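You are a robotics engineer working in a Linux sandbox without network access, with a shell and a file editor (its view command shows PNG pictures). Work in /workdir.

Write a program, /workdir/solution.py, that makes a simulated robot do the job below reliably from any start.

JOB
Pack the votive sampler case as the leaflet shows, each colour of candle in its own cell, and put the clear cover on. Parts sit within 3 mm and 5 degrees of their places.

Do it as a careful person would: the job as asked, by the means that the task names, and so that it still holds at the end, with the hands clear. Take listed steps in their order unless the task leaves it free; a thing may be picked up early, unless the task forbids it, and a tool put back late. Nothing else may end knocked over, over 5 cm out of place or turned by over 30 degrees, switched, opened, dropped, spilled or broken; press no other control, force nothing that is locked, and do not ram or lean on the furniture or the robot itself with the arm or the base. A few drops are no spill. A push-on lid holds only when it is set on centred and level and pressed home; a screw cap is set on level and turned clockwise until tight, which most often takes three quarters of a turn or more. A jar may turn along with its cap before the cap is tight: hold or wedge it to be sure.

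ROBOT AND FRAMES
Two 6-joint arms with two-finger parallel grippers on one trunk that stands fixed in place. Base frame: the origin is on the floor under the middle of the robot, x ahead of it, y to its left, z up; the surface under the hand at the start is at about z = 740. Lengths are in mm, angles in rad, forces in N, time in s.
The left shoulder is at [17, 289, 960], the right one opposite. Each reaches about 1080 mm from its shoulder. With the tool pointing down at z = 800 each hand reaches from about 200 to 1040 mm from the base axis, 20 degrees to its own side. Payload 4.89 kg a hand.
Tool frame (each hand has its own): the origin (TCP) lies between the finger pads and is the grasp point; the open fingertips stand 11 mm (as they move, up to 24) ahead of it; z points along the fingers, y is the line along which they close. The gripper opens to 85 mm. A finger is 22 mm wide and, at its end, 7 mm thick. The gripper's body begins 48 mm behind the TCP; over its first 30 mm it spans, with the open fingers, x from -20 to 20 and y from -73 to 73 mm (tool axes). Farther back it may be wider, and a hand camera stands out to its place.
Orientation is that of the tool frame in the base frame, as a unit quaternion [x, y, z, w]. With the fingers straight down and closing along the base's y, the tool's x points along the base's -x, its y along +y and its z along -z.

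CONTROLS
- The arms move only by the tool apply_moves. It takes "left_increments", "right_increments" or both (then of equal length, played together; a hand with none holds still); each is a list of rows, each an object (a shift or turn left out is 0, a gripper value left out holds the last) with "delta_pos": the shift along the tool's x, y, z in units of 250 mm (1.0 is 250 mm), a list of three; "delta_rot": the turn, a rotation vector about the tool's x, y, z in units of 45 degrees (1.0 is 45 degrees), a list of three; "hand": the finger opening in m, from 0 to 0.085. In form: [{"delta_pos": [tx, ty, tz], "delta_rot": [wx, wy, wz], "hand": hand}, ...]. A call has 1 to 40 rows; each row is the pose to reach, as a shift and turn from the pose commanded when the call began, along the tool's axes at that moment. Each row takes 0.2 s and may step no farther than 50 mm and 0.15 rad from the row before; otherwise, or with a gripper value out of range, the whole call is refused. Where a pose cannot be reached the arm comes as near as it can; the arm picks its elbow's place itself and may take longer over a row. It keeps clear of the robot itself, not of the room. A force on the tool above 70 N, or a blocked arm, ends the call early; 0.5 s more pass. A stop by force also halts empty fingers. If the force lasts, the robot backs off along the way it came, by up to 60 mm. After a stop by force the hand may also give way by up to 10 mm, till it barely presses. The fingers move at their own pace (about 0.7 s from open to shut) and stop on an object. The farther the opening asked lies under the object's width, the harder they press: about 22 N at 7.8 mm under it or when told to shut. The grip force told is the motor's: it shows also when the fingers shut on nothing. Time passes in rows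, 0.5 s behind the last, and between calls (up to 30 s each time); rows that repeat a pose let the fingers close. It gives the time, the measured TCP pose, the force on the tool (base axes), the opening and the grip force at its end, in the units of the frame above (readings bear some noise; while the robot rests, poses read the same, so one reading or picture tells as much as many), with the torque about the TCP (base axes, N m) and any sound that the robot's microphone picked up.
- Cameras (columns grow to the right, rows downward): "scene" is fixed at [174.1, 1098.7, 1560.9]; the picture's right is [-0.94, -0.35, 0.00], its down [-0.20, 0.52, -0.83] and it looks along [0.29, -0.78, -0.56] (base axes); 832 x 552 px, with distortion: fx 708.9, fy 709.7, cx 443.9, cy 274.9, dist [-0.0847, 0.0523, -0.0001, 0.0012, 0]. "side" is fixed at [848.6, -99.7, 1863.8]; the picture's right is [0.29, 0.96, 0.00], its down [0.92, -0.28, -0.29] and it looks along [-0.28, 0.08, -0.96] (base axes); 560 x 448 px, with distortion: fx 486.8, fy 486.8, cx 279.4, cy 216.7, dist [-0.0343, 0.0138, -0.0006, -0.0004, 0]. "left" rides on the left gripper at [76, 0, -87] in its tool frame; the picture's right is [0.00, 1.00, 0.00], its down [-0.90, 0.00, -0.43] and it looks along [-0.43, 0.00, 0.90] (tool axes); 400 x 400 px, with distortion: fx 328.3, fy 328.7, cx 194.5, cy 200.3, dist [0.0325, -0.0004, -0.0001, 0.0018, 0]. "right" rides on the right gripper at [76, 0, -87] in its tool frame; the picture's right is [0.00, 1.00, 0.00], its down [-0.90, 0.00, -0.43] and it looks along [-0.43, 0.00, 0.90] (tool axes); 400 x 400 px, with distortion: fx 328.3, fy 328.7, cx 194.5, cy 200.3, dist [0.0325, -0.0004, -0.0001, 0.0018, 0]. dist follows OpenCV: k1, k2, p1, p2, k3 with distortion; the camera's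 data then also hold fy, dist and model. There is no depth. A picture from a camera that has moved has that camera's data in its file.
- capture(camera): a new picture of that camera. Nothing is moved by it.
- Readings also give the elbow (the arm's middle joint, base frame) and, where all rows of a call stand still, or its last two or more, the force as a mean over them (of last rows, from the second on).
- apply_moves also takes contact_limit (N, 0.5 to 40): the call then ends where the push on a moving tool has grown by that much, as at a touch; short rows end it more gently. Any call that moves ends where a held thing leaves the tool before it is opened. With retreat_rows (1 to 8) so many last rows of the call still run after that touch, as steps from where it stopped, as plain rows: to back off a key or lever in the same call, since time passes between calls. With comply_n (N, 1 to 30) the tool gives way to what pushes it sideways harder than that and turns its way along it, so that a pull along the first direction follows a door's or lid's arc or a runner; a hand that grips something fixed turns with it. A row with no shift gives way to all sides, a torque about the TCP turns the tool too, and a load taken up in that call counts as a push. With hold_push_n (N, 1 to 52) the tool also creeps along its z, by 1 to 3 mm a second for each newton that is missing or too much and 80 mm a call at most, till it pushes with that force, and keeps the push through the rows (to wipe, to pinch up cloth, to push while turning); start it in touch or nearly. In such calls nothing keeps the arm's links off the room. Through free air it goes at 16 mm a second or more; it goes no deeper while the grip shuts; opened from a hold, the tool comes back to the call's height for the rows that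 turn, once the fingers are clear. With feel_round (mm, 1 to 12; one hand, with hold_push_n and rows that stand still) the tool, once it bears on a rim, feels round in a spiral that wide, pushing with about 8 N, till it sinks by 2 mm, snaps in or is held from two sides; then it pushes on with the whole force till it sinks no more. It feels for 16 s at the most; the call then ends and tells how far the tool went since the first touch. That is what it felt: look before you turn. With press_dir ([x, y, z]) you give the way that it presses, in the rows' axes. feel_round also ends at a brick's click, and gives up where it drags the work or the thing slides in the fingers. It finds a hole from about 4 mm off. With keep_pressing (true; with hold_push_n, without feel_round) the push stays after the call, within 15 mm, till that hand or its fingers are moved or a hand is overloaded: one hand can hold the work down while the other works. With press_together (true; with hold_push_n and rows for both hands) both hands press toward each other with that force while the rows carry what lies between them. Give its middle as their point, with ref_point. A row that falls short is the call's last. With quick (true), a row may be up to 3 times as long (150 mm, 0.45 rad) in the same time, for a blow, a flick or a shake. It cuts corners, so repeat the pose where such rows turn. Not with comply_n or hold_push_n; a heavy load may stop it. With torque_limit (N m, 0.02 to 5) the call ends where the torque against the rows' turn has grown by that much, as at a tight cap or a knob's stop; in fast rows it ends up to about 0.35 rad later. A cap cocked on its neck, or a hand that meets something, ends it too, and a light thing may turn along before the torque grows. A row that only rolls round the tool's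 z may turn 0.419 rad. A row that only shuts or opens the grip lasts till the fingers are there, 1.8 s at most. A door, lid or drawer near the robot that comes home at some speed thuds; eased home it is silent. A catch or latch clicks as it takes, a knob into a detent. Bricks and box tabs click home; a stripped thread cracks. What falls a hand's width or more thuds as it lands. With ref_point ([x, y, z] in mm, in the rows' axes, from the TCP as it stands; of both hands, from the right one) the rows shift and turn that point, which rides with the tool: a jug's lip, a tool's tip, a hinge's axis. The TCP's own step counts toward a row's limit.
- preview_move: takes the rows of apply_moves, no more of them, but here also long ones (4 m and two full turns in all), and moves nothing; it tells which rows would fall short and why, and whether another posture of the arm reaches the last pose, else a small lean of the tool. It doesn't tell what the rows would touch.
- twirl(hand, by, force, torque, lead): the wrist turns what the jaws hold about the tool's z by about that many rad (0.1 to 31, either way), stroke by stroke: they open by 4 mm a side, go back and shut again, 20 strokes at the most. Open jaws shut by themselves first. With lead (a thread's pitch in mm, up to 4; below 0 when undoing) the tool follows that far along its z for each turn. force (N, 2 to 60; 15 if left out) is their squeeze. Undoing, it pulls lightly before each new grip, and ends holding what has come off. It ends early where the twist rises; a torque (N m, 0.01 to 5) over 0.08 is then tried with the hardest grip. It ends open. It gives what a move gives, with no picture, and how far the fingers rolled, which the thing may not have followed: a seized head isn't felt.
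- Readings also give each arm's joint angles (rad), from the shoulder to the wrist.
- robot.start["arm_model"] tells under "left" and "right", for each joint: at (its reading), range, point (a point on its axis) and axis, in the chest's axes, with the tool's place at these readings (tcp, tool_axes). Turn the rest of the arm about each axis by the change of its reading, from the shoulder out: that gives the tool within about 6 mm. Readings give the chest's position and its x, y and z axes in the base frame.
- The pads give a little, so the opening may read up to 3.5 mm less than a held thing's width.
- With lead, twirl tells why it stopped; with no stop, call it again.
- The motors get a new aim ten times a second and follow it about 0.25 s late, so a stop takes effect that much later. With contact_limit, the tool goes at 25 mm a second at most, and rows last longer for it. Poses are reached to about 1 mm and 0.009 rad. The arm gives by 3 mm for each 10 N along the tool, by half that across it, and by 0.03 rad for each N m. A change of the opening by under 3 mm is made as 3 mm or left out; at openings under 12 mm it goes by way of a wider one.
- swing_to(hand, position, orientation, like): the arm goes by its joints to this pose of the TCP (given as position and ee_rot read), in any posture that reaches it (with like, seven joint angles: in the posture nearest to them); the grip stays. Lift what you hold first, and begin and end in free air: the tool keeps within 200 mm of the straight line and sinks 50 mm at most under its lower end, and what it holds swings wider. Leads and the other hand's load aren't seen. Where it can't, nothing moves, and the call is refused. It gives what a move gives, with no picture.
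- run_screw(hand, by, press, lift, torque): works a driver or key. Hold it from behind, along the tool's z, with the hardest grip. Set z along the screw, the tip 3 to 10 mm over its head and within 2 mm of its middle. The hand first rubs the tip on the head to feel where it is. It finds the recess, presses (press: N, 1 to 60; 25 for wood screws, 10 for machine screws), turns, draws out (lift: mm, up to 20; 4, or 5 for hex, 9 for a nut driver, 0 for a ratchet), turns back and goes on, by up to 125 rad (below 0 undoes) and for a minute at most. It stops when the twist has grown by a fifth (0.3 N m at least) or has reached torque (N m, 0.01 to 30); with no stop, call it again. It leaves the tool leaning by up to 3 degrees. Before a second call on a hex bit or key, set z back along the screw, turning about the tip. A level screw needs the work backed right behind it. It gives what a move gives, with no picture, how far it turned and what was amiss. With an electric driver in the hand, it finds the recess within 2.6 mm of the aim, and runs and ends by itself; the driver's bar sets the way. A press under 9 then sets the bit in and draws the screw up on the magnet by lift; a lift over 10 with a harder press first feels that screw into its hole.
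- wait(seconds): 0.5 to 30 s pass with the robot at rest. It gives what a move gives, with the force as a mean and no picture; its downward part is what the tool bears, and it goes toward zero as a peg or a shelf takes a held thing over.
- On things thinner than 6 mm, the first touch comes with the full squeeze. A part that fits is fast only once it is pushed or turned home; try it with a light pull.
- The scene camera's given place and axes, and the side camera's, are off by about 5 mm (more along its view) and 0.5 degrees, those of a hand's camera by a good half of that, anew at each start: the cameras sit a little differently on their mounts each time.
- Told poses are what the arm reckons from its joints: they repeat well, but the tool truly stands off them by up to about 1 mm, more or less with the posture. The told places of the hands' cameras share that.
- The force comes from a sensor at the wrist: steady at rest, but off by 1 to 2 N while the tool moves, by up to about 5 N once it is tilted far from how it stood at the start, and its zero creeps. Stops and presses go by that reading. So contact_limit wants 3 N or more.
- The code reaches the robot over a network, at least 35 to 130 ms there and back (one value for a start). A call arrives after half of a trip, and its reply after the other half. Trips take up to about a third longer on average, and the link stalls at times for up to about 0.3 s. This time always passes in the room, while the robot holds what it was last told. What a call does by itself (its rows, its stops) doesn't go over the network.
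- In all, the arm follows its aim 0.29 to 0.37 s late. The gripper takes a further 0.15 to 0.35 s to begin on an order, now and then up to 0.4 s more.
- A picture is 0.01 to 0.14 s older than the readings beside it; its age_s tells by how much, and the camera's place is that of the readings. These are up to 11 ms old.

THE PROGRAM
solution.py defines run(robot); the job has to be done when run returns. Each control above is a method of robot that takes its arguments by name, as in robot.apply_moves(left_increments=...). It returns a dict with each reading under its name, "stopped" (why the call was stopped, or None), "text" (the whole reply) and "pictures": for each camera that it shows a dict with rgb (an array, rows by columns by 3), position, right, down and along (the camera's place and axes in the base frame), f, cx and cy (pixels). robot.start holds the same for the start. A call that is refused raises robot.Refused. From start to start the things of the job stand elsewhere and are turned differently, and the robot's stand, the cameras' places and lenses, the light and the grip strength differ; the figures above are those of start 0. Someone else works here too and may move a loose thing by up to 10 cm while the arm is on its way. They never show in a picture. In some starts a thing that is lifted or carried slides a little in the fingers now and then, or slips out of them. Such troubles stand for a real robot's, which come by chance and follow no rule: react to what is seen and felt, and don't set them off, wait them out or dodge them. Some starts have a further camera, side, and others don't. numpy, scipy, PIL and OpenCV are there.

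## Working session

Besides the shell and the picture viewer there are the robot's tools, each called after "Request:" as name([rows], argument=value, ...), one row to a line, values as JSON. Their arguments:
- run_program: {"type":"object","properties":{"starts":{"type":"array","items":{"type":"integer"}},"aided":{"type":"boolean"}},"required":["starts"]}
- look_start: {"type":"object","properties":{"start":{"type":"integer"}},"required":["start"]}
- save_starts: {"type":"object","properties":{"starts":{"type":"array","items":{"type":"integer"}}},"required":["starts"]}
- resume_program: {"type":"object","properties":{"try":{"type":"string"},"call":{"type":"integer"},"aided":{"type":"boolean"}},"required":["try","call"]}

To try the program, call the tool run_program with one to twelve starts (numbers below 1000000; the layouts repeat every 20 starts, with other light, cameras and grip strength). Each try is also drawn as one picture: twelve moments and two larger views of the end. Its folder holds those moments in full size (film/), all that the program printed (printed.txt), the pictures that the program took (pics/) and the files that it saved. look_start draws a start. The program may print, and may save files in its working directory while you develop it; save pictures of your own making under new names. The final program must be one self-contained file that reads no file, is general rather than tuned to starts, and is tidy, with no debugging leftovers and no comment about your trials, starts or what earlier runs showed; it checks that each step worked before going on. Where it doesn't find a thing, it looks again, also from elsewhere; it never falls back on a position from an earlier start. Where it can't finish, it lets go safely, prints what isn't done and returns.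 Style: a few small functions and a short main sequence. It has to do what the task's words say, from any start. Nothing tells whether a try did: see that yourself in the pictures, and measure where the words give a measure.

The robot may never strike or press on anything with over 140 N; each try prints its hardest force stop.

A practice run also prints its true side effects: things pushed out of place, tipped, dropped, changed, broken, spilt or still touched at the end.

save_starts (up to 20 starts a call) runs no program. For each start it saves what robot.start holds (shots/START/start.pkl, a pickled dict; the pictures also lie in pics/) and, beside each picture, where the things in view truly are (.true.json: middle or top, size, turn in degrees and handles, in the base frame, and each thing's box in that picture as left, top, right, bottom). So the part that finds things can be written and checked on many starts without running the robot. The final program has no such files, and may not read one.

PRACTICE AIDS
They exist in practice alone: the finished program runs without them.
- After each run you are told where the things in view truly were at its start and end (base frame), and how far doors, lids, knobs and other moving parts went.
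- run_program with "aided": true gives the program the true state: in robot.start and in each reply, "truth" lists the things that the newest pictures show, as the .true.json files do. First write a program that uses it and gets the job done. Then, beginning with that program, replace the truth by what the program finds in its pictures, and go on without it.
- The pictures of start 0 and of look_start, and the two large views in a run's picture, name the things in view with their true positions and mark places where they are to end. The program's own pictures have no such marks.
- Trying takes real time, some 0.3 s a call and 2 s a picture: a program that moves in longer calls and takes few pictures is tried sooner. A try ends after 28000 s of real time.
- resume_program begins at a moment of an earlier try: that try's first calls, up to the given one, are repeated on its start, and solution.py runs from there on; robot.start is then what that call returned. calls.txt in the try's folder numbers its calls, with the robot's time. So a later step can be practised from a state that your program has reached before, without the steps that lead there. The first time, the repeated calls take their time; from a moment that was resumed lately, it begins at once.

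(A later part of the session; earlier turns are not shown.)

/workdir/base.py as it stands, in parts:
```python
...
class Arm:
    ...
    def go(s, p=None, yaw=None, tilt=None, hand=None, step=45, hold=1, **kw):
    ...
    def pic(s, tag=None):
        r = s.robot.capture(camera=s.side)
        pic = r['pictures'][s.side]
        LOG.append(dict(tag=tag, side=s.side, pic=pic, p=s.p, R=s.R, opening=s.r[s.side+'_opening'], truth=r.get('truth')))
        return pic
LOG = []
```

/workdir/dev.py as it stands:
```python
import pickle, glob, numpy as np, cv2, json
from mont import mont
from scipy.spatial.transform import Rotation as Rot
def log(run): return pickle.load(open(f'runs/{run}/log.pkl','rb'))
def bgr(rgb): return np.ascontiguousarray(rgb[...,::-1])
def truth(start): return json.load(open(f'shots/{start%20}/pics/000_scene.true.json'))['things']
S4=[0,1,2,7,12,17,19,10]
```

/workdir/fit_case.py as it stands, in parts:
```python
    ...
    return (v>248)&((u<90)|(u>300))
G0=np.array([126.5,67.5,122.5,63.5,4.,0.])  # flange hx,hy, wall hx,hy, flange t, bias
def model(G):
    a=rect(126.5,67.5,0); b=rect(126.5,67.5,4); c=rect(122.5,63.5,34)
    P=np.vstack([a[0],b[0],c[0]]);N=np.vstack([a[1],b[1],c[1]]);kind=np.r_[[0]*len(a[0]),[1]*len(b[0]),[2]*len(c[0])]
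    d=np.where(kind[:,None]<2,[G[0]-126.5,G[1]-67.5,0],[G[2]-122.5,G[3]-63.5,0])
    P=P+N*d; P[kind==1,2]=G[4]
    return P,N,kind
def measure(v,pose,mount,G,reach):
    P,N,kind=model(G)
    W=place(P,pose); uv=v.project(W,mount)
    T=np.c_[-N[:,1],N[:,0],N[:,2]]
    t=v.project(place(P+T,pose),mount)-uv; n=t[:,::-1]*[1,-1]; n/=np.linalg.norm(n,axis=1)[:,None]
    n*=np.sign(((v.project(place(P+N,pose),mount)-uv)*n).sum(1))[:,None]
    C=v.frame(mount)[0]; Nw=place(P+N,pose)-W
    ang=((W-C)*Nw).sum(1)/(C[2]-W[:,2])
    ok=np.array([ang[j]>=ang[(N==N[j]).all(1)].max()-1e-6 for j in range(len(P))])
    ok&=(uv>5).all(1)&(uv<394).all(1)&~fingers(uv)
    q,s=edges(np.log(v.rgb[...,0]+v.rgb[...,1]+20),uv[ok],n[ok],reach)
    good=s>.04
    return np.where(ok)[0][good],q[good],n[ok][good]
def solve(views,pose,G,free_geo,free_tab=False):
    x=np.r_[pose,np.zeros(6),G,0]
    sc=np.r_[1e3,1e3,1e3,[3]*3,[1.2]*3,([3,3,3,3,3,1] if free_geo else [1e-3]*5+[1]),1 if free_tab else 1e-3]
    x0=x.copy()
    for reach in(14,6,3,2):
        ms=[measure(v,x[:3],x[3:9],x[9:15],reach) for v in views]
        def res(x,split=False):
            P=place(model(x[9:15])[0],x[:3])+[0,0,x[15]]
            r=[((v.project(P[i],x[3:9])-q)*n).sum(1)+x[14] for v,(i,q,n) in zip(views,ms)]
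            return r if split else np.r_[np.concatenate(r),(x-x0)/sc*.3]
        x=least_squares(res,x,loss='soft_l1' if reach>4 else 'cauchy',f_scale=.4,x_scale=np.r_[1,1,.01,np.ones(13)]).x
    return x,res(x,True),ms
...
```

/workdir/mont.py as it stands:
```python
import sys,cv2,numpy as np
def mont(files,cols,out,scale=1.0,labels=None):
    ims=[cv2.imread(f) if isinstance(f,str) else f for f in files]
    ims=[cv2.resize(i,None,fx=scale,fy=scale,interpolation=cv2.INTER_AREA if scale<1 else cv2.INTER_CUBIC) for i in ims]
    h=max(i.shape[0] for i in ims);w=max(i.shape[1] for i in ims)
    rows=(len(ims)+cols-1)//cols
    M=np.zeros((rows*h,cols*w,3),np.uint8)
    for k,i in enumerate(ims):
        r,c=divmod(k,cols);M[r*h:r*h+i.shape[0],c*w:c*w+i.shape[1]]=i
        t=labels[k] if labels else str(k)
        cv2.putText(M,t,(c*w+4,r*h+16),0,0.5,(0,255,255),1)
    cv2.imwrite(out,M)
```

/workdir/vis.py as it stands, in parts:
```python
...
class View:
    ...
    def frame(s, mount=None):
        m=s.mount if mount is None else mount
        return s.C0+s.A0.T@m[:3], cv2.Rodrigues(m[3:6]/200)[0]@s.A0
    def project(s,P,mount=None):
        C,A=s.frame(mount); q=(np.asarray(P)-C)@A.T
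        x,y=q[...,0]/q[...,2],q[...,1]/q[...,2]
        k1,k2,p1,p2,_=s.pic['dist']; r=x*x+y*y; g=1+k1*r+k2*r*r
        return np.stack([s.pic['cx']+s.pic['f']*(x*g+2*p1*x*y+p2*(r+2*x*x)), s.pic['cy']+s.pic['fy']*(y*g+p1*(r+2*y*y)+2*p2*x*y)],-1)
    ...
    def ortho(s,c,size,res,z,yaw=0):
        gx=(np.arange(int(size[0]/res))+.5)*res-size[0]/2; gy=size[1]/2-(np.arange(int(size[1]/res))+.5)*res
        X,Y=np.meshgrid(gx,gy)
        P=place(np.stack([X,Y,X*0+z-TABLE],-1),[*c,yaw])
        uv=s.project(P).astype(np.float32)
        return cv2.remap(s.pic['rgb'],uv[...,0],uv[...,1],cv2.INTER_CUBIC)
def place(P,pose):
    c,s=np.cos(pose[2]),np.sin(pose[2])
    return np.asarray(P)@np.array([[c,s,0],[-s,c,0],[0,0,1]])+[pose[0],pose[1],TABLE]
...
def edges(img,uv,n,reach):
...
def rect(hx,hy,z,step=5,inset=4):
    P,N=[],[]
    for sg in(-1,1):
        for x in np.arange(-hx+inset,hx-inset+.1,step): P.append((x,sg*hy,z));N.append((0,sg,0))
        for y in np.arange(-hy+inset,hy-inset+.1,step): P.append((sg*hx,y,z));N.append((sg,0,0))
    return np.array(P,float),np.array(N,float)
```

```bash
cd /workdir; python3 - <<'E'
s=open('fit_case.py').read()
s=s.replace("[3,3,3,3,3,1] if free_geo","[1e-3,1e-3,3,3,1e-3,1] if free_geo").replace("G0=np.array([126.5,67.5,122.5,63.5,4.,0.])","G0=np.array([126.5,67.5,119,60,4.,0.])")
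s=s.replace("""        x=least_squares(res,x,loss='soft_l1' if reach>4 else 'cauchy',f_scale=.4,x_scale=np.r_[1,1,.01,np.ones(13)]).x""",
"""        for it in range(8):
            r=res(x); J=np.stack([(res(x+1e-4*e)-r)/1e-4 for e in np.eye(len(x))],1)
            w=1/(1+(r/(reach*.2))**2); w[-len(x):]=1
            x=x-np.linalg.solve(J.T@(J*w[:,None]),J.T@(w*r))""")
open('fit_case.py','w').write(s)
E
export OMP_NUM_THREADS=1; time python3 fit_case.py
```

```text
0 l [-0.17  0.15  0.19] [-2.91  1.81 -2.09 -0.19 -0.25  0.92] [126.5   67.5  117.25  58.24   4.    -0.7   -0.  ] [0.22 2.14 0.42 2.86 0.19 0.29 0.2 ]
0 r [ 0.11  0.06 -0.1 ] [ 1.89  2.42  1.75 -2.   -0.72  0.89] [126.5   67.5  119.13  60.52   4.    -2.18   0.  ] [0.73 0.68 0.05 0.32 0.71 0.19 3.42]
1 l [-0.14  2.44 -0.36] [-5.84 -0.41  4.8   0.68 -0.82 -0.83] [126.5   67.5  120.43  59.46   4.     0.75   0.  ] [2.98 0.43 1.11 0.5  0.5  0.33 0.83]
1 r [-1.26  0.31 -0.52] [ 1.65 -0.91 -3.22  0.14  0.29 -0.18] [126.5   67.5  117.01  57.95   4.    -0.5   -0.  ] [0.26 2.96 0.17 2.98 0.19 0.3  0.2 ]
2 l [-0.6   0.48 -0.38] [ 7.87  3.13 -0.28 -2.18  5.43  2.05] [126.5   67.5  117.49  60.52   4.    -2.24   0.  ] [4.5  0.24 5.17 0.36 3.52 0.27 0.23]
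2 r [-0.29 -0.39 -0.66] [-0.48  0.61 -4.55 -0.3  -0.1  -0.99] [126.5   67.5  116.99  58.01   4.    -0.76  -0.  ] [0.26 2.64 0.22 2.68 0.26 0.27 0.26]
7 l [0.04 0.2  0.42] [-1.53  1.03  0.09 -0.44 -0.33 -0.68] [126.5   67.5  117.07  58.09   4.    -0.72   0.  ] [0.29 2.63 0.2  2.67 0.25 0.19 0.19]
7 r [-0.42  0.4   0.48] [ 2.54 -2.63  1.69  2.22  0.07  0.92] [126.5   67.5  116.15  56.22   4.     0.84  -0.  ] [2.77 0.34 3.29 0.29 0.17 0.27 0.36]
12 l [ 0.11 -0.11 -0.85] [ 1.92  0.75 -7.52 -0.5   0.02 -0.24] [126.5   67.5  122.62  63.12   4.     0.72  -0.  ] [0.49 0.48 0.34 0.4  0.46 0.48 1.17]
12 r [-0.94 -0.03 -0.67] [ 1.45 -0.41  7.2   0.43  0.21 -0.39] [126.5   67.5  117.06  57.94   4.    -0.5    0.  ] [0.22 3.05 0.24 3.   0.27 0.32 0.21]
17 l [ 2.8   0.32 -0.38] [ 0.49 -0.37 -4.27 -0.29  0.13 -1.31] [126.5   67.5  120.97  59.91   4.    -1.32   0.  ] [1.78 0.12 5.99 0.21 0.14 7.67 2.68]
17 r [-0.13  0.4   0.21] [ 1.1  -2.68 -1.93  0.77 -0.16  0.2 ] [126.5   67.5  117.23  58.13   4.    -0.59   0.  ] [0.21 2.88 0.21 2.84 0.18 0.35 0.18]
19 l [ 3.97  0.47 -0.32] [-0.44  4.79  2.03 -3.63  1.3   0.11] [126.5   67.5  121.22  60.66   4.    -2.23   0.  ] [0.26 0.11 0.18 2.67 0.07 5.39 3.06]
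19 r [-0.08  0.33 -0.27] [ 0.72  2.34  3.45 -0.93 -0.04 -1.14] [126.5   67.5  116.95  57.88   4.    -0.35   0.  ] [0.14 3.24 0.2  3.25 0.22 0.16 0.26]
10 l [ 2.79 -0.81  0.57] [ 7.4   3.57 -6.15  0.16  4.23  4.62] [126.5   67.5  122.91  62.69   4.    -0.31  -0.  ] [0.76 0.49 2.5  0.55 0.61 0.27 0.39]
10 r [ 0.31  0.04 -0.41] [ 2.07  0.22  0.81 -0.01 -0.31 -0.97] [126.5   67.5  117.06  57.97   4.    -0.63   0.  ] [0.27 2.75 0.46 2.77 0.27 0.26 0.19]
real	0m9.467s
user	0m9.106s
sys	0m0.150s
```

```bash
cd /workdir; python3 -c "
from fit_case import *
s=7;side='left'
l=log(f'004_start{s}');t=truth(s)[0]
views=[View(e['pic']) for e in l if e['tag']=='case' and e['side']==side]
pose=np.r_[t['centre'][:2],np.radians(t['yaw'])]
x,r,ms=solve(views,pose,G0,True)
ims=[]
for v,m in list(zip(views,ms))[:4]:
    v.mount=x[3:9]
    im=bgr(v.ortho(x[:2],(280,160),1/2.8,774,x[2])); im=(255*(im/255.)**0.6).astype(np.uint8)
    for k in range(-130,131,10):
        cv2.line(im,(int((k+140)*2.8),214),(int((k+140)*2.8),224),(0,255,0))
    for k in range(-70,71,10):
        cv2.line(im,(300,int((k+80)*2.8)),(310,int((k+80)*2.8)),(0,255,0))
    ims.append(im)
mont(ims,2,'v/a.png',1.0)
"
```

```text
(no output)
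```

View /workdir/v/a.png

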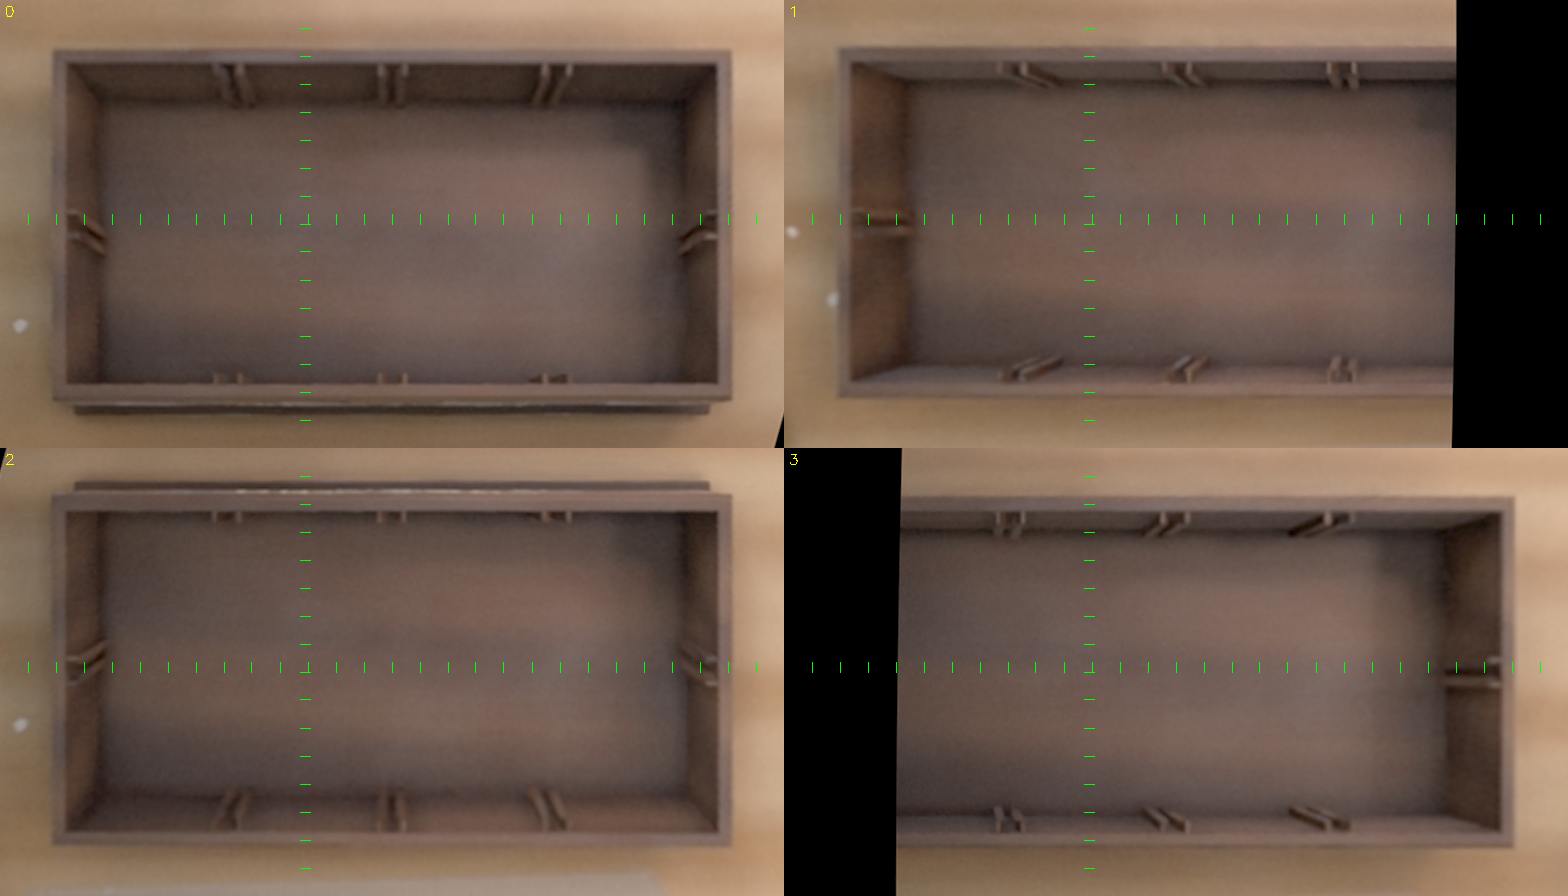

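```bash
cd /workdir; sed -i 's/np.log(v.rgb\[...,0\]+v.rgb\[...,1\]+20)/v.rgb[...,0]-.5*v.rgb[...,2]/; s/good=s>.04/good=s>2/; s/126.5,67.5,119,60,4./126.5,67.5,121,62,4./' fit_case.py; export OMP_NUM_THREADS=1; python3 fit_case.py
```

```text
0 l [ 2.02  0.2  -0.25] [-1.85  3.64 -1.38 -0.81  0.6  -0.25] [126.5   67.5  120.76  59.81   4.     1.1   -0.  ] [0.27 0.36 0.46 0.36 0.22 0.47 0.23]
0 r [2.59 0.19 0.24] [ 0.3  -1.2  -4.28  0.42 -1.55  1.29] [126.5   67.5  125.07  62.93   4.    -1.84  -0.  ] [0.35 0.82 0.26 0.32 0.65 0.51 0.33]
1 l [ 2.18  1.84 -0.26] [ 0.01  3.91  7.05 -2.6   2.76  1.15] [126.5   67.5  119.93  62.9    4.    -2.24   0.  ] [0.05 0.13 0.09 0.56 0.19 0.2  0.1 ]
1 r [ 1.48  2.09 -0.5 ] [ 2.4   0.7  -2.17 -0.44  0.68  0.14] [126.5   67.5  118.26  59.66   4.     1.    -0.  ] [0.44 0.48 0.45 0.7  0.36 0.38 0.44]
2 l [1.56 0.1  0.29] [-0.57  1.09 -5.06 -0.24 -0.1   2.28] [126.5   67.5  120.16  63.38   4.    -0.43  -0.  ] [0.24 0.18 0.4  0.2  0.52 0.21 0.26]
2 r [ 2.65  1.41 -0.93] [ 0.57  2.19 -3.17 -0.86  0.68 -1.67] [126.5   67.5  118.12  59.62   4.     0.78  -0.  ] [0.45 0.57 0.29 1.27 0.4  0.24 0.47]
7 l [0.13 2.79 0.55] [-1.34  1.97 -1.33 -0.69 -0.37 -0.25] [126.5   67.5  119.97  63.62   4.    -0.17  -0.  ] [0.35 0.27 0.18 0.39 0.36 0.25 0.2 ]
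7 r [-0.39  0.53 -0.72] [ 3.82 -0.26 -0.02  1.57  1.75 -2.87] [126.5   67.5  123.    63.77   4.     0.03   0.  ] [0.37 0.25 0.13 0.2  0.49 0.25 0.23]
12 l [ 0.18 -0.12 -0.55] [-3.73  1.09 -5.96 -1.02 -3.32 -0.97] [126.5   67.5  122.1   60.9    4.     0.45  -0.  ] [3.24 0.64 2.69 0.53 0.95 0.41 1.32]
12 r [-0.82 -0.12 -0.53] [ 1.37 -0.2   6.05  0.6   0.05  0.03] [126.5   67.5  122.51  58.38   4.    -0.26   0.  ] [0.27 3.13 0.23 2.8  0.18 0.34 0.25]
17 l [ 0.3   2.26 -0.26] [ 2.35  2.85 -0.12 -2.88  1.19 -0.44] [126.5   67.5  122.07  61.95   4.    -2.17   0.  ] [0.4  0.53 0.4  0.78 0.39 0.49 0.2 ]
17 r [-0.06  2.73  0.17] [ 1.66 -1.08 -1.21  0.3   0.1   0.26] [126.5   67.5  120.8   59.69   4.     1.26  -0.  ] [0.25 0.55 0.27 0.95 0.25 0.4  0.16]
19 l [ 4.14  2.3  -0.28] [ 0.11  6.07  4.39 -4.62  1.5   0.61] [126.5   67.5  119.7   61.61   4.    -2.03   0.  ] [0.38 1.33 0.59 0.65 1.19 0.86 0.25]
19 r [0.27 0.99 0.19] [-0.02  9.34  5.57 -5.59 -0.97  0.14] [126.5   67.5  122.4   63.06   4.     0.2    0.  ] [0.46 1.2  0.33 0.04 1.14 0.59 1.04]
10 l [ 0.51 -0.07 -0.33] [ 0.45  1.2  -2.86  0.75  1.16 -0.48] [126.5   67.5  122.89  63.71   4.    -0.03  -0.  ] [0.37 0.31 0.17 0.28 0.34 0.26 0.28]
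10 r [ 1.01 -0.25 -0.26] [-2.98 -0.17  1.49  0.72 -2.46 -1.27] [126.5   67.5  123.86  61.16   4.    -1.58   0.  ] [1.75 0.8  1.09 1.08 0.62 0.42 0.31]
```

```bash
cd /workdir; python3 -c "
from fit_case import *
s=7;side='left'
l=log(f'004_start{s}');t=truth(s)[0]
views=[View(e['pic']) for e in l if e['tag']=='case' and e['side']==side]
pose=np.r_[t['centre'][:2],np.radians(t['yaw'])]
for v in views[:2]:
    i,q,n=measure(v,pose,np.zeros(6),G0,14)
    P,N,kind=model(G0)
    d=((q-v.project(place(P[i],pose)))*n).sum(1)
    for key in sorted(set((k,*nn) for k,nn in zip(kind[i],N[i]))):
        m=(kind[i]==key[0])&(N[i]==key[1:]).all(1); print(np.array(key),np.round(d[m][::3],1))
v=views[0]
print(v.rgb[205:222,195].astype(int).T); print(v.rgb[46:74,195].astype(int).T)
"
```

```text
[ 0.  0. -1.  0.] [ 2.1  2.   1.3  1.   0.5  1.1  0.8  0.4  0.   0.1 -0.2 -0.4 -0.7 -1.4
 -1.2 -1.4 -1.1]
[ 2. -1.  0.  0.] [ 0.6 -6.1  0.8 -5.4 -5.2  1.3 -4.5  1.8]
[2. 0. 1. 0.] [-1.4 -1.3 -1.1 -0.9 -0.6 -0.3 -0.5 -0.4 -0.2  0.1  0.1 -4.3 -3.9 -4.
 -3.9  1.1]
[2. 1. 0. 0.] [ 0.8  0.5 -6.2 -6.1 -0.1 -0.3 -6.2 -0.5]
[ 2. -1.  0.  0.] [-1.1 -1.1 -0.8 -4.6 -4.7 -0.6 -4.4 -3.9]
[ 2.  0. -1.  0.] [  2.7   2.9   2.7   2.6  -4.   -4.7  -4.9  -5.1  -5.2  -5.8 -11.   -6.1
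  -7.2   1.3  -7.7]
[2. 0. 1. 0.] [-0.9 -0.8 -0.6 -0.5 -0.3 -0.3  0.1  0.1  0.4  0.6  0.9 -6.3 -6.4 -6.3
  1.6]
[[ 16  18  19  30  52  69  73  76  90 108 116 118 118 120 125 129 135]
 [  8  11  12  21  41  57  59  60  69  81  86  86  84  86  89  92  97]
 [  6   7   9  20  40  55  57  55  60  67  68  66  64  65  66  69  73]]
[[68 66 63 59 57 53 50 42 28 21 18 22 38 53 56 55 57 61 71 75 75 76 73 64
  45 35 34 34]
 [47 47 45 41 39 37 36 30 19 15 13 16 29 40 39 37 37 41 49 51 52 53 51 44
  29 23 24 24]
 [30 30 27 25 24 24 24 21 13 11  9 12 23 32 30 28 28 31 39 42 43 43 43 37
  24 19 21 21]]
```

```bash
cd /workdir; cat > fit_case.py <<'E'
from dev import *
from vis import *
import sys
def fingers(uv):
    u,v=uv.T
    return (v>248)&((u<90)|(u>300))
G0=np.array([126.5,67.5,121,62,116.5,57.5,0.,0.])
def model(G):
    parts=[rect(126.5,67.5,0),rect(126.5,67.5,4),rect(121,62,34),rect(116.5,57.5,34,inset=6)]
    P=np.vstack([a[0] for a in parts]);N=np.vstack([a[1] for a in parts]);kind=np.concatenate([[k]*len(a[0]) for k,a in enumerate(parts)])
    D=G-G0
    d=np.array([[D[0],D[1],0],[D[0],D[1],0],[D[2],D[3],0],[D[4],D[5],0]])[kind]
    return P+N*d,N,kind
def measure(v,pose,mount,G,reach):
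    P,N,kind=model(G)
    W=place(P,pose); uv=v.project(W,mount)
    T=np.c_[-N[:,1],N[:,0],N[:,2]]
    t=v.project(place(P+T,pose),mount)-uv; n=t[:,::-1]*[1,-1]; n/=np.linalg.norm(n,axis=1)[:,None]
    n*=np.sign(((v.project(place(P+N,pose),mount)-uv)*n).sum(1))[:,None]
    C=v.frame(mount)[0]; Nw=place(P+N,pose)-W
    ang=((W-C)*Nw).sum(1)/(C[2]-W[:,2])
    ok=np.array([ang[j]>=ang[(N==N[j]).all(1)].max()-1e-6 for j in range(len(P))])
    if reach<3 and INNER: ok|=kind==3
    ok&=(uv>5).all(1)&(uv<394).all(1)&~fingers(uv)
    q,s=edges(v.rgb[...,0]-v.rgb[...,2] if reach>3 or CH else v.rgb[...,0],uv[ok],n[ok],reach)
    good=s>2
    return np.where(ok)[0][good],q[good],n[ok][good]
def solve(views,pose,G,free_geo,free_tab=False):
    x=np.r_[pose,np.zeros(6),G,0]
    sc=np.r_[1e3,1e3,1e3,[3]*3,[1.2]*3,([3]*6 if free_geo else [1e-3]*6),BIAS,BIAS,1 if free_tab else 1e-3]
    x0=x.copy()
    for reach in(14,6,4,2,1.5):
        ms=[measure(v,x[:3],x[3:9],x[9:17],reach) for v in views]
        kind=model(G)[2]
        def res(x,split=False):
            P=place(model(x[9:17])[0],x[:3])+[0,0,x[17]]
            r=[((v.project(P[i],x[3:9])-q)*n).sum(1)+np.where(kind[i]==3,x[16],x[15]) for v,(i,q,n) in zip(views,ms)]
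            return r if split else np.r_[np.concatenate(r),(x-x0)/sc*.3]
        for it in range(5):
            r=res(x); J=np.stack([(res(x+1e-4*e)-r)/1e-4 for e in np.eye(len(x))],1)
            w=1/(1+(r/(reach*.2))**2); w[-len(x):]=1
            x=x-np.linalg.solve(J.T@(J*w[:,None]),J.T@(w*r))
    return x,res(x,True),ms
INNER=0;CH=0;BIAS=1e-3
if __name__=='__main__':
  np.set_printoptions(precision=2,suppress=True,linewidth=200)
  for INNER,CH in((1,0),(0,1)):
   for s in S4:
    l=log(f'004_start{s}');t=truth(s)[0]
    for side in['left','right']:
        views=[View(e['pic']) for e in l if e['tag']=='case' and e['side']==side]
        pose=np.r_[t['centre'][:2],np.radians(t['yaw'])]
        x,r,ms=solve(views,pose,G0,True)
        print(s,side[0],np.r_[x[:2]-pose[:2],np.degrees(x[2]-pose[2])],x[3:9],x[10:15],np.array([np.median(np.abs(k))*1.48 for k in r]))
E
export OMP_NUM_THREADS=1; python3 fit_case.py
```

```text
0 l [-0.33  0.25  0.65] [-3.33  1.84 -2.62 -0.13 -0.91  2.41] [ 67.28 121.89  63.06 116.96  57.79] [0.27 0.47 0.28 0.35 0.33 0.59 0.49]
0 r [-0.16  0.17 -0.4 ] [ 1.22 -0.78 -0.16  0.09 -0.52 -0.67] [ 67.28 121.68  63.24 116.87  57.68] [0.34 0.34 0.35 0.35 0.44 0.49 0.33]
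1 l [-0.46  0.67 -0.23] [-3.6  -1.08  2.82  0.89  0.54  0.22] [ 67.46 121.76  63.01 116.96  57.79] [0.43 0.3  0.27 0.31 0.47 0.33 0.34]
1 r [-1.24  0.21 -0.28] [ 1.55 -0.93 -2.93  0.11  0.08  0.61] [ 67.18 121.46  62.81 116.54  57.56] [0.22 0.27 0.27 0.3  0.25 0.34 0.19]
2 l [-0.82  0.2   0.6 ] [-1.22  0.07 -4.35  0.21 -0.65  3.05] [ 67.2  121.54  62.93 116.9   57.7 ] [0.3  0.27 0.4  0.35 0.54 0.37 0.32]
2 r [-0.23 -0.41 -0.67] [-0.32  0.56 -3.99 -0.32 -0.   -1.07] [ 66.98 121.22  62.68 116.23  57.38] [0.28 0.29 0.24 0.45 0.27 0.33 0.28]
7 l [-0.07  0.21  0.69] [-1.37  1.26 -0.61 -0.56 -0.49  0.24] [ 67.38 121.94  63.19 116.85  57.73] [0.29 0.44 0.25 0.3  0.38 0.4  0.25]
7 r [-0.54  0.53 -0.55] [ 3.74 -0.99  1.87  1.53  1.59 -2.25] [ 67.4  121.9   63.13 117.1   57.85] [0.35 0.29 0.21 0.26 0.3  0.32 0.37]
12 l [-0.08 -0.26 -0.53] [ 2.16  0.37 -5.17 -0.63  0.02  0.54] [ 67.56 122.01  63.33 117.23  57.87] [0.3  0.31 0.26 0.27 0.59 0.41 0.39]
12 r [-0.98 -0.13 -1.38] [ 2.75 -0.41  7.25  0.42  1.53 -2.54] [ 67.27 121.54  62.9  116.7   57.61] [0.26 0.27 0.25 0.47 0.38 0.43 0.22]
17 l [ 0.33  0.09 -0.5 ] [ 0.41 -2.88 -4.44  1.    0.21 -2.01] [ 67.28 121.76  63.03 116.93  57.72] [0.3  0.25 0.28 0.21 0.3  0.36 0.27]
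17 r [-0.13  0.39  0.22] [ 1.16 -2.47 -2.12  0.64 -0.19  0.23] [ 67.3  121.99  62.97 116.93  57.76] [0.26 0.26 0.21 0.89 0.29 0.55 0.19]
19 l [ 1.44  0.06 -0.33] [-1.97 -0.35 -0.01 -0.28  0.31 -0.32] [ 67.53 121.93  63.2  117.04  57.83] [0.31 0.28 0.23 0.26 0.44 0.42 0.26]
19 r [-0.04  0.41  0.5 ] [-0.44  2.25  3.39 -0.85 -1.31  1.23] [ 67.39 121.64  62.95 116.75  57.67] [0.19 0.29 0.26 0.43 0.29 0.29 0.19]
10 l [ 0.33 -0.07 -0.42] [ 0.5   0.25 -2.17  1.04  1.27 -0.79] [ 67.55 122.28  63.39 117.46  58.06] [0.28 0.31 0.27 0.32 0.53 0.32 0.41]
10 r [ 0.4  -0.05 -0.75] [ 2.57  0.3  -0.16  0.04  0.25 -2.08] [ 67.5  122.05  63.26 117.08  57.89] [0.34 0.22 0.46 0.35 0.37 0.49 0.36]
0 l [-0.19  0.14  0.36] [-3.04  2.8  -2.48 -0.37 -0.53  1.54] [ 67.01 122.15  63.14 116.5   57.5 ] [0.24 0.49 0.4  0.33 0.24 0.43 0.37]
0 r [-0.16  0.08 -0.22] [ 1.43  0.11 -0.24 -0.15 -0.51 -0.07] [ 67.15 122.07  63.25 116.5   57.5 ] [0.48 0.31 0.46 0.45 0.75 0.29 0.51]
1 l [-0.25  0.61 -0.28] [-3.75 -0.41  2.57  0.75  0.46  0.02] [ 67.14 122.16  63.09 116.5   57.5 ] [0.46 0.39 0.45 0.38 0.44 0.22 0.29]
1 r [-1.07  0.22 -0.38] [ 2.04 -0.15 -3.26 -0.04  0.44  0.4 ] [ 67.03 121.82  62.81 116.5   57.5 ] [0.39 0.26 0.33 0.18 0.17 0.36 0.32]
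2 l [-0.78  0.25  0.13] [-0.94  0.75 -4.27 -0.03 -0.18  1.64] [ 66.93 121.84  62.75 116.5   57.5 ] [0.26 0.26 0.43 0.45 0.42 0.26 0.38]
2 r [-0.14 -0.48 -0.51] [-0.48  1.34 -4.55 -0.47 -0.22 -0.56] [ 66.88 121.75  62.83 116.5   57.5 ] [0.41 0.3  0.29 0.41 0.31 0.44 0.31]
7 l [0.09 0.09 0.5 ] [-1.29  2.15 -0.22 -0.79 -0.31 -0.34] [ 67.07 122.04  63.14 116.5   57.5 ] [0.31 0.32 0.21 0.39 0.27 0.17 0.21]
7 r [-0.35  0.52 -0.49] [ 3.46 -0.24  1.87  1.33  1.35 -2.17] [ 67.28 122.15  63.23 116.5   57.5 ] [0.35 0.23 0.23 0.25 0.33 0.23 0.37]
12 l [ 0.21 -0.31 -0.55] [ 2.24  1.53 -4.84 -1.17  0.14  0.48] [ 67.36 122.15  63.22 116.5   57.5 ] [0.31 0.4  0.35 0.34 0.33 0.28 0.52]
12 r [-0.67 -0.22 -0.65] [ 1.93  0.17  6.91  0.35  0.53 -0.29] [ 67.22 121.97  63.08 116.5   57.5 ] [0.38 0.43 0.27 0.54 0.24 0.24 0.29]
17 l [ 0.49 -0.   -0.13] [-0.55 -1.77 -4.07  0.48 -0.62 -0.85] [ 67.02 121.75  62.83 116.5   57.5 ] [0.26 0.28 0.29 0.27 0.32 0.13 0.3 ]
17 r [0.03 0.39 0.11] [ 1.49 -2.1  -2.39  0.8   0.09  0.  ] [ 66.97 122.29  63.12 116.5   57.5 ] [0.28 0.24 0.2  0.48 0.18 0.17 0.33]
19 l [ 1.69 -0.   -0.15] [-2.49  0.39  0.82 -0.56 -0.15  0.24] [ 66.84 121.71  62.82 116.5   57.5 ] [0.38 0.41 0.29 0.57 0.27 0.26 0.46]
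19 r [ 0.1   0.31 -0.13] [ 0.62  2.91  3.43 -0.94 -0.23 -0.62] [ 66.96 121.87  62.93 116.5   57.5 ] [0.28 0.37 0.36 0.3  0.2  0.46 0.36]
10 l [ 0.57 -0.16  0.01] [-0.02  1.58 -1.56  0.38  0.66  0.61] [ 67.27 122.26  63.28 116.5   57.5 ] [0.25 0.26 0.25 0.32 0.23 0.17 0.47]
10 r [ 0.77 -0.18 -0.22] [ 2.04  0.78 -0.28  0.02 -0.43 -0.42] [ 67.32 122.52  63.25 116.5   57.5 ] [0.38 0.37 0.5  0.4  0.23 0.24 0.32]
```

```bash
cd /workdir; python3 -c "
from fit_case import *
l=log('004_start0')
M={'left':np.array([-3.1,2.3,-2.5,-.3,-.3,1.]),'right':np.array([1.3,-.4,-.2,0,-.5,0])}
vs=[View(e['pic'],M[e['side']]) for e in l if e['tag']=='survey']
ims=[]
for k,z in ((4,830),(6,790),(0,790)):
    im=bgr(vs[k].ortho((700,-150),(700,700),1.25,z,-np.pi/2))
    for x in range(400,1051,100):
        for y in range(-500,201,100):
            p=(int((-150-y)/1.25+280),int(280-(x-700)/1.25)); cv2.circle(im,p,2,(0,255,0),-1)
            if y==-200: cv2.putText(im,str(x),p,0,.4,(0,255,0))
            if x==600: cv2.putText(im,str(y),(p[0],p[1]+12),0,.4,(255,255,0))
    ims.append(im)
mont(ims,3,'v/a.png')
"
```

```text
(no output)
```

View /workdir/v/a.png

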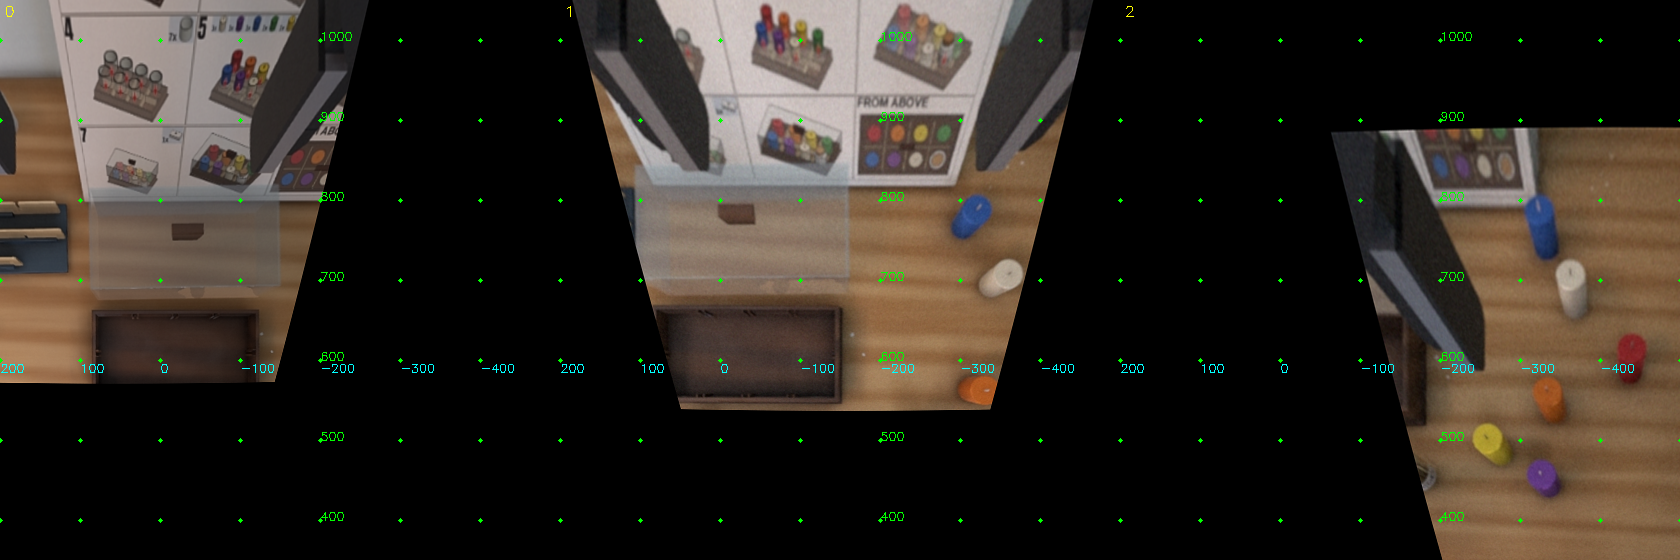

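```bash
cd /workdir; cat base.py > solution.py; cat >> solution.py <<'E'
def run(robot):
    L, A = Arm(robot, 'left'), Arm(robot, 'right')
    L.go([500, 400, 1050], 0)
    for y in (-1.57, 0, 1.57):
        A.go([765, -30, 990], y); A.pic('cover')
        A.go([765, -30, 900], y); A.pic('cover')
    A.go([650, -30, 900], 0, .6); A.pic('cover')
    A.go([760, -230, 900], 1.57, .6); A.pic('cover')
    A.go([465, -165, 900], 1.57, 0); A.pic('jar')
    A.go([465, -165, 850], 1.57, 0); A.pic('jar')
    for y in (1.57, 0, -1.57):
        A.go([465-40*np.cos(y), -165-40*np.sin(y), 850], y, .7); A.pic('jar')
    A.go([503, -258, 850], 0, 0); A.pic('candle')
    A.go([470, -258, 840], 0, .7); A.pic('candle')
    A.go([900, -245, 950], 0, .4)
    A.go([915, -245, 895], 0, .4); A.pic('leaf')
    A.go([850, -100, 950], 0, .3)
    A.go([880, -100, 880], 0, .2); A.pic('leaf')
    A.go([600, -400, 1000], 0, 0)
    L.go([492, 345, 850], 0); L.pic('glass')
    L.go([460, 345, 830], 0, .7); L.pic('glass')
    L.go([400, 250, 830], 0, 0)
    for o in (85, 60, 46, 37, 20, 5):
        L.go([400, 250, 775], hand=o, hold=5)
        r = L.go([400, 250, 740], contact_limit=4, step=3)
        print(o, r['left_opening'], L.p, r['left_force'], r['stopped'], r['time_s'])
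        r = robot.wait(seconds=0.5); print('   ', r['left_position'], r['left_force'])
        L.go([400, 250, 775]); L.pic('fingers'); print('   ', L.p)
    L.go([400, 250, 900], hand=85)
    pickle.dump(LOG, open('log.pkl', 'wb'))
E
```

```text
(no output)
```

Request:
run_program(starts=[0], aided=true)

```text
start 0: the program ran to its end; ended at 98 s after 74 calls; force stops 0; side effects: none; picture: runs/005_start0/film.png
truly, at the start (base frame, mm): sampler case middle [609.0, -27.0, 757.0], turned -90.0 degrees; long divider middle [828.0, 263.0, 760.0], turned -89.0 degrees; short divider middle [787.0, 329.0, 760.0], turned -89.0 degrees; short divider middle [789.0, 197.0, 760.0], turned -89.0 degrees; short divider middle [748.0, 262.0, 760.0], turned -89.0 degrees; votive glass middle [400.0, -43.0, 760.0], turned 168.0 degrees; votive candle middle [617.0, -440.0, 767.0], turned 19.0 degrees; votive glass middle [592.0, 465.0, 760.0], turned 132.0 degrees; votive candle middle [562.0, -333.0, 767.0], turned 179.0 degrees; votive glass middle [481.0, 119.0, 760.0], turned 47.0 degrees; votive candle middle [503.0, -258.0, 767.0], turned -66.0 degrees; votive glass middle [645.0, 296.0, 760.0], turned -180.0 degrees; votive candle middle [465.0, 3.0, 767.0], turned 169.0 degrees; votive glass middle [492.0, 345.0, 760.0], turned 78.0 degrees; votive candle middle [790.0, -323.0, 767.0], turned -145.0 degrees; votive glass middle [967.0, 236.0, 760.0], turned 30.0 degrees
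truly, at the end (base frame, mm): sampler case middle [609.0, -27.0, 757.0], turned -90.0 degrees; long divider middle [828.0, 263.0, 760.0], turned -89.0 degrees; short divider middle [787.0, 329.0, 760.0], turned -89.0 degrees; short divider middle [789.0, 197.0, 760.0], turned -89.0 degrees; short divider middle [748.0, 262.0, 760.0], turned -89.0 degrees; votive glass middle [400.0, -43.0, 760.0], turned 168.0 degrees; votive candle middle [617.0, -440.0, 767.0], turned 19.0 degrees; votive glass middle [592.0, 465.0, 760.0], turned 132.0 degrees; votive candle middle [562.0, -333.0, 767.0], turned 179.0 degrees; votive glass middle [481.0, 119.0, 760.0], turned 47.0 degrees; votive candle middle [503.0, -258.0, 767.0], turned -66.0 degrees; votive glass middle [645.0, 296.0, 760.0], turned -180.0 degrees; votive candle middle [465.0, 3.0, 767.0], turned 169.0 degrees; votive glass middle [492.0, 345.0, 760.0], turned 78.0 degrees; votive candle middle [790.0, -323.0, 767.0], turned -145.0 degrees; votive glass middle [967.0, 236.0, 760.0], turned 30.0 degrees
85 85.3 [400.1 250.2 751. ] [-0.1, 0.1, 0.5] stopped in row 11 (left hand): the force on the tool changed by as much as was asked; the commanded pose now lies on the row's line, as far along as the tool got 64.0
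    [400.1, 250.1, 751.1] [0.0, 0.5, 0.7]
    [400.1 250.2 774.9]
60 60.3 [400.  250.2 758.8] [-0.2, 0.2, 0.6] stopped in row 8 (left hand): the force on the tool changed by as much as was asked; the commanded pose now lies on the row's line, as far along as the tool got 70.3
    [400.0, 250.2, 758.8] [-0.4, 0.2, 0.3]
    [400.4 249.1 774.9]
46 46.3 [400.2 250.1 761.4] [0.4, -0.2, 1.3] stopped in row 7 (left hand): the force on the tool changed by as much as was asked; the commanded pose now lies on the row's line, as far along as the tool got 76.5
    [400.1, 250.2, 761.4] [0.3, 0.1, 0.6]
    [399.3 249.9 775.1]
37 37.7 [399.9 250.  762.6] [0.3, 0.2, 0.5] stopped in row 7 (left hand): the force on the tool changed by as much as was asked; the commanded pose now lies on the row's line, as far along as the tool got 82.5
    [399.8, 250.1, 762.7] [0.2, 0.2, 0.2]
    [399.8 250.2 775. ]
20 20.4 [400.6 250.1 764.1] [0.4, 0.9, 1.4] stopped in row 6 (left hand): the force on the tool changed by as much as was asked; the commanded pose now lies on the row's line, as far along as the tool got 88.5
    [400.5, 250.1, 764.1] [-0.1, 0.2, 0.4]
    [399.7 250.  775.2]
5 4.8 [399.5 249.9 764. ] [-0.2, -0.4, 0.8] stopped in row 6 (left hand): the force on the tool changed by as much as was asked; the commanded pose now lies on the row's line, as far along as the tool got 94.5
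    [400.3, 250.0, 763.9] [-0.9, -0.2, -0.1]
    [400.7 250.2 775.3]
```

```bash
cd /workdir; cat runs/005_start0/printed.txt; python3 -c "
from dev import *
l=log('005_start0')
g=lambda i:(255*(i/255.)**0.7).astype(np.uint8)
mont([g(bgr(e['pic']['rgb'])) for e in l[:20]],5,'v/a.png',1.0)
"
```

```text
85 85.3 [400.1 250.2 751. ] [-0.1, 0.1, 0.5] stopped in row 11 (left hand): the force on the tool changed by as much as was asked; the commanded pose now lies on the row's line, as far along as the tool got 64.0
    [400.1, 250.1, 751.1] [0.0, 0.5, 0.7]
    [400.1 250.2 774.9]
60 60.3 [400.  250.2 758.8] [-0.2, 0.2, 0.6] stopped in row 8 (left hand): the force on the tool changed by as much as was asked; the commanded pose now lies on the row's line, as far along as the tool got 70.3
    [400.0, 250.2, 758.8] [-0.4, 0.2, 0.3]
    [400.4 249.1 774.9]
46 46.3 [400.2 250.1 761.4] [0.4, -0.2, 1.3] stopped in row 7 (left hand): the force on the tool changed by as much as was asked; the commanded pose now lies on the row's line, as far along as the tool got 76.5
    [400.1, 250.2, 761.4] [0.3, 0.1, 0.6]
    [399.3 249.9 775.1]
37 37.7 [399.9 250.  762.6] [0.3, 0.2, 0.5] stopped in row 7 (left hand): the force on the tool changed by as much as was asked; the commanded pose now lies on the row's line, as far along as the tool got 82.5
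    [399.8, 250.1, 762.7] [0.2, 0.2, 0.2]
    [399.8 250.2 775. ]
20 20.4 [400.6 250.1 764.1] [0.4, 0.9, 1.4] stopped in row 6 (left hand): the force on the tool changed by as much as was asked; the commanded pose now lies on the row's line, as far along as the tool got 88.5
    [400.5, 250.1, 764.1] [-0.1, 0.2, 0.4]
    [399.7 250.  775.2]
5 4.8 [399.5 249.9 764. ] [-0.2, -0.4, 0.8] stopped in row 6 (left hand): the force on the tool changed by as much as was asked; the commanded pose now lies on the row's line, as far along as the tool got 94.5
    [400.3, 250.0, 763.9] [-0.9, -0.2, -0.1]
    [400.7 250.2 775.3]
```

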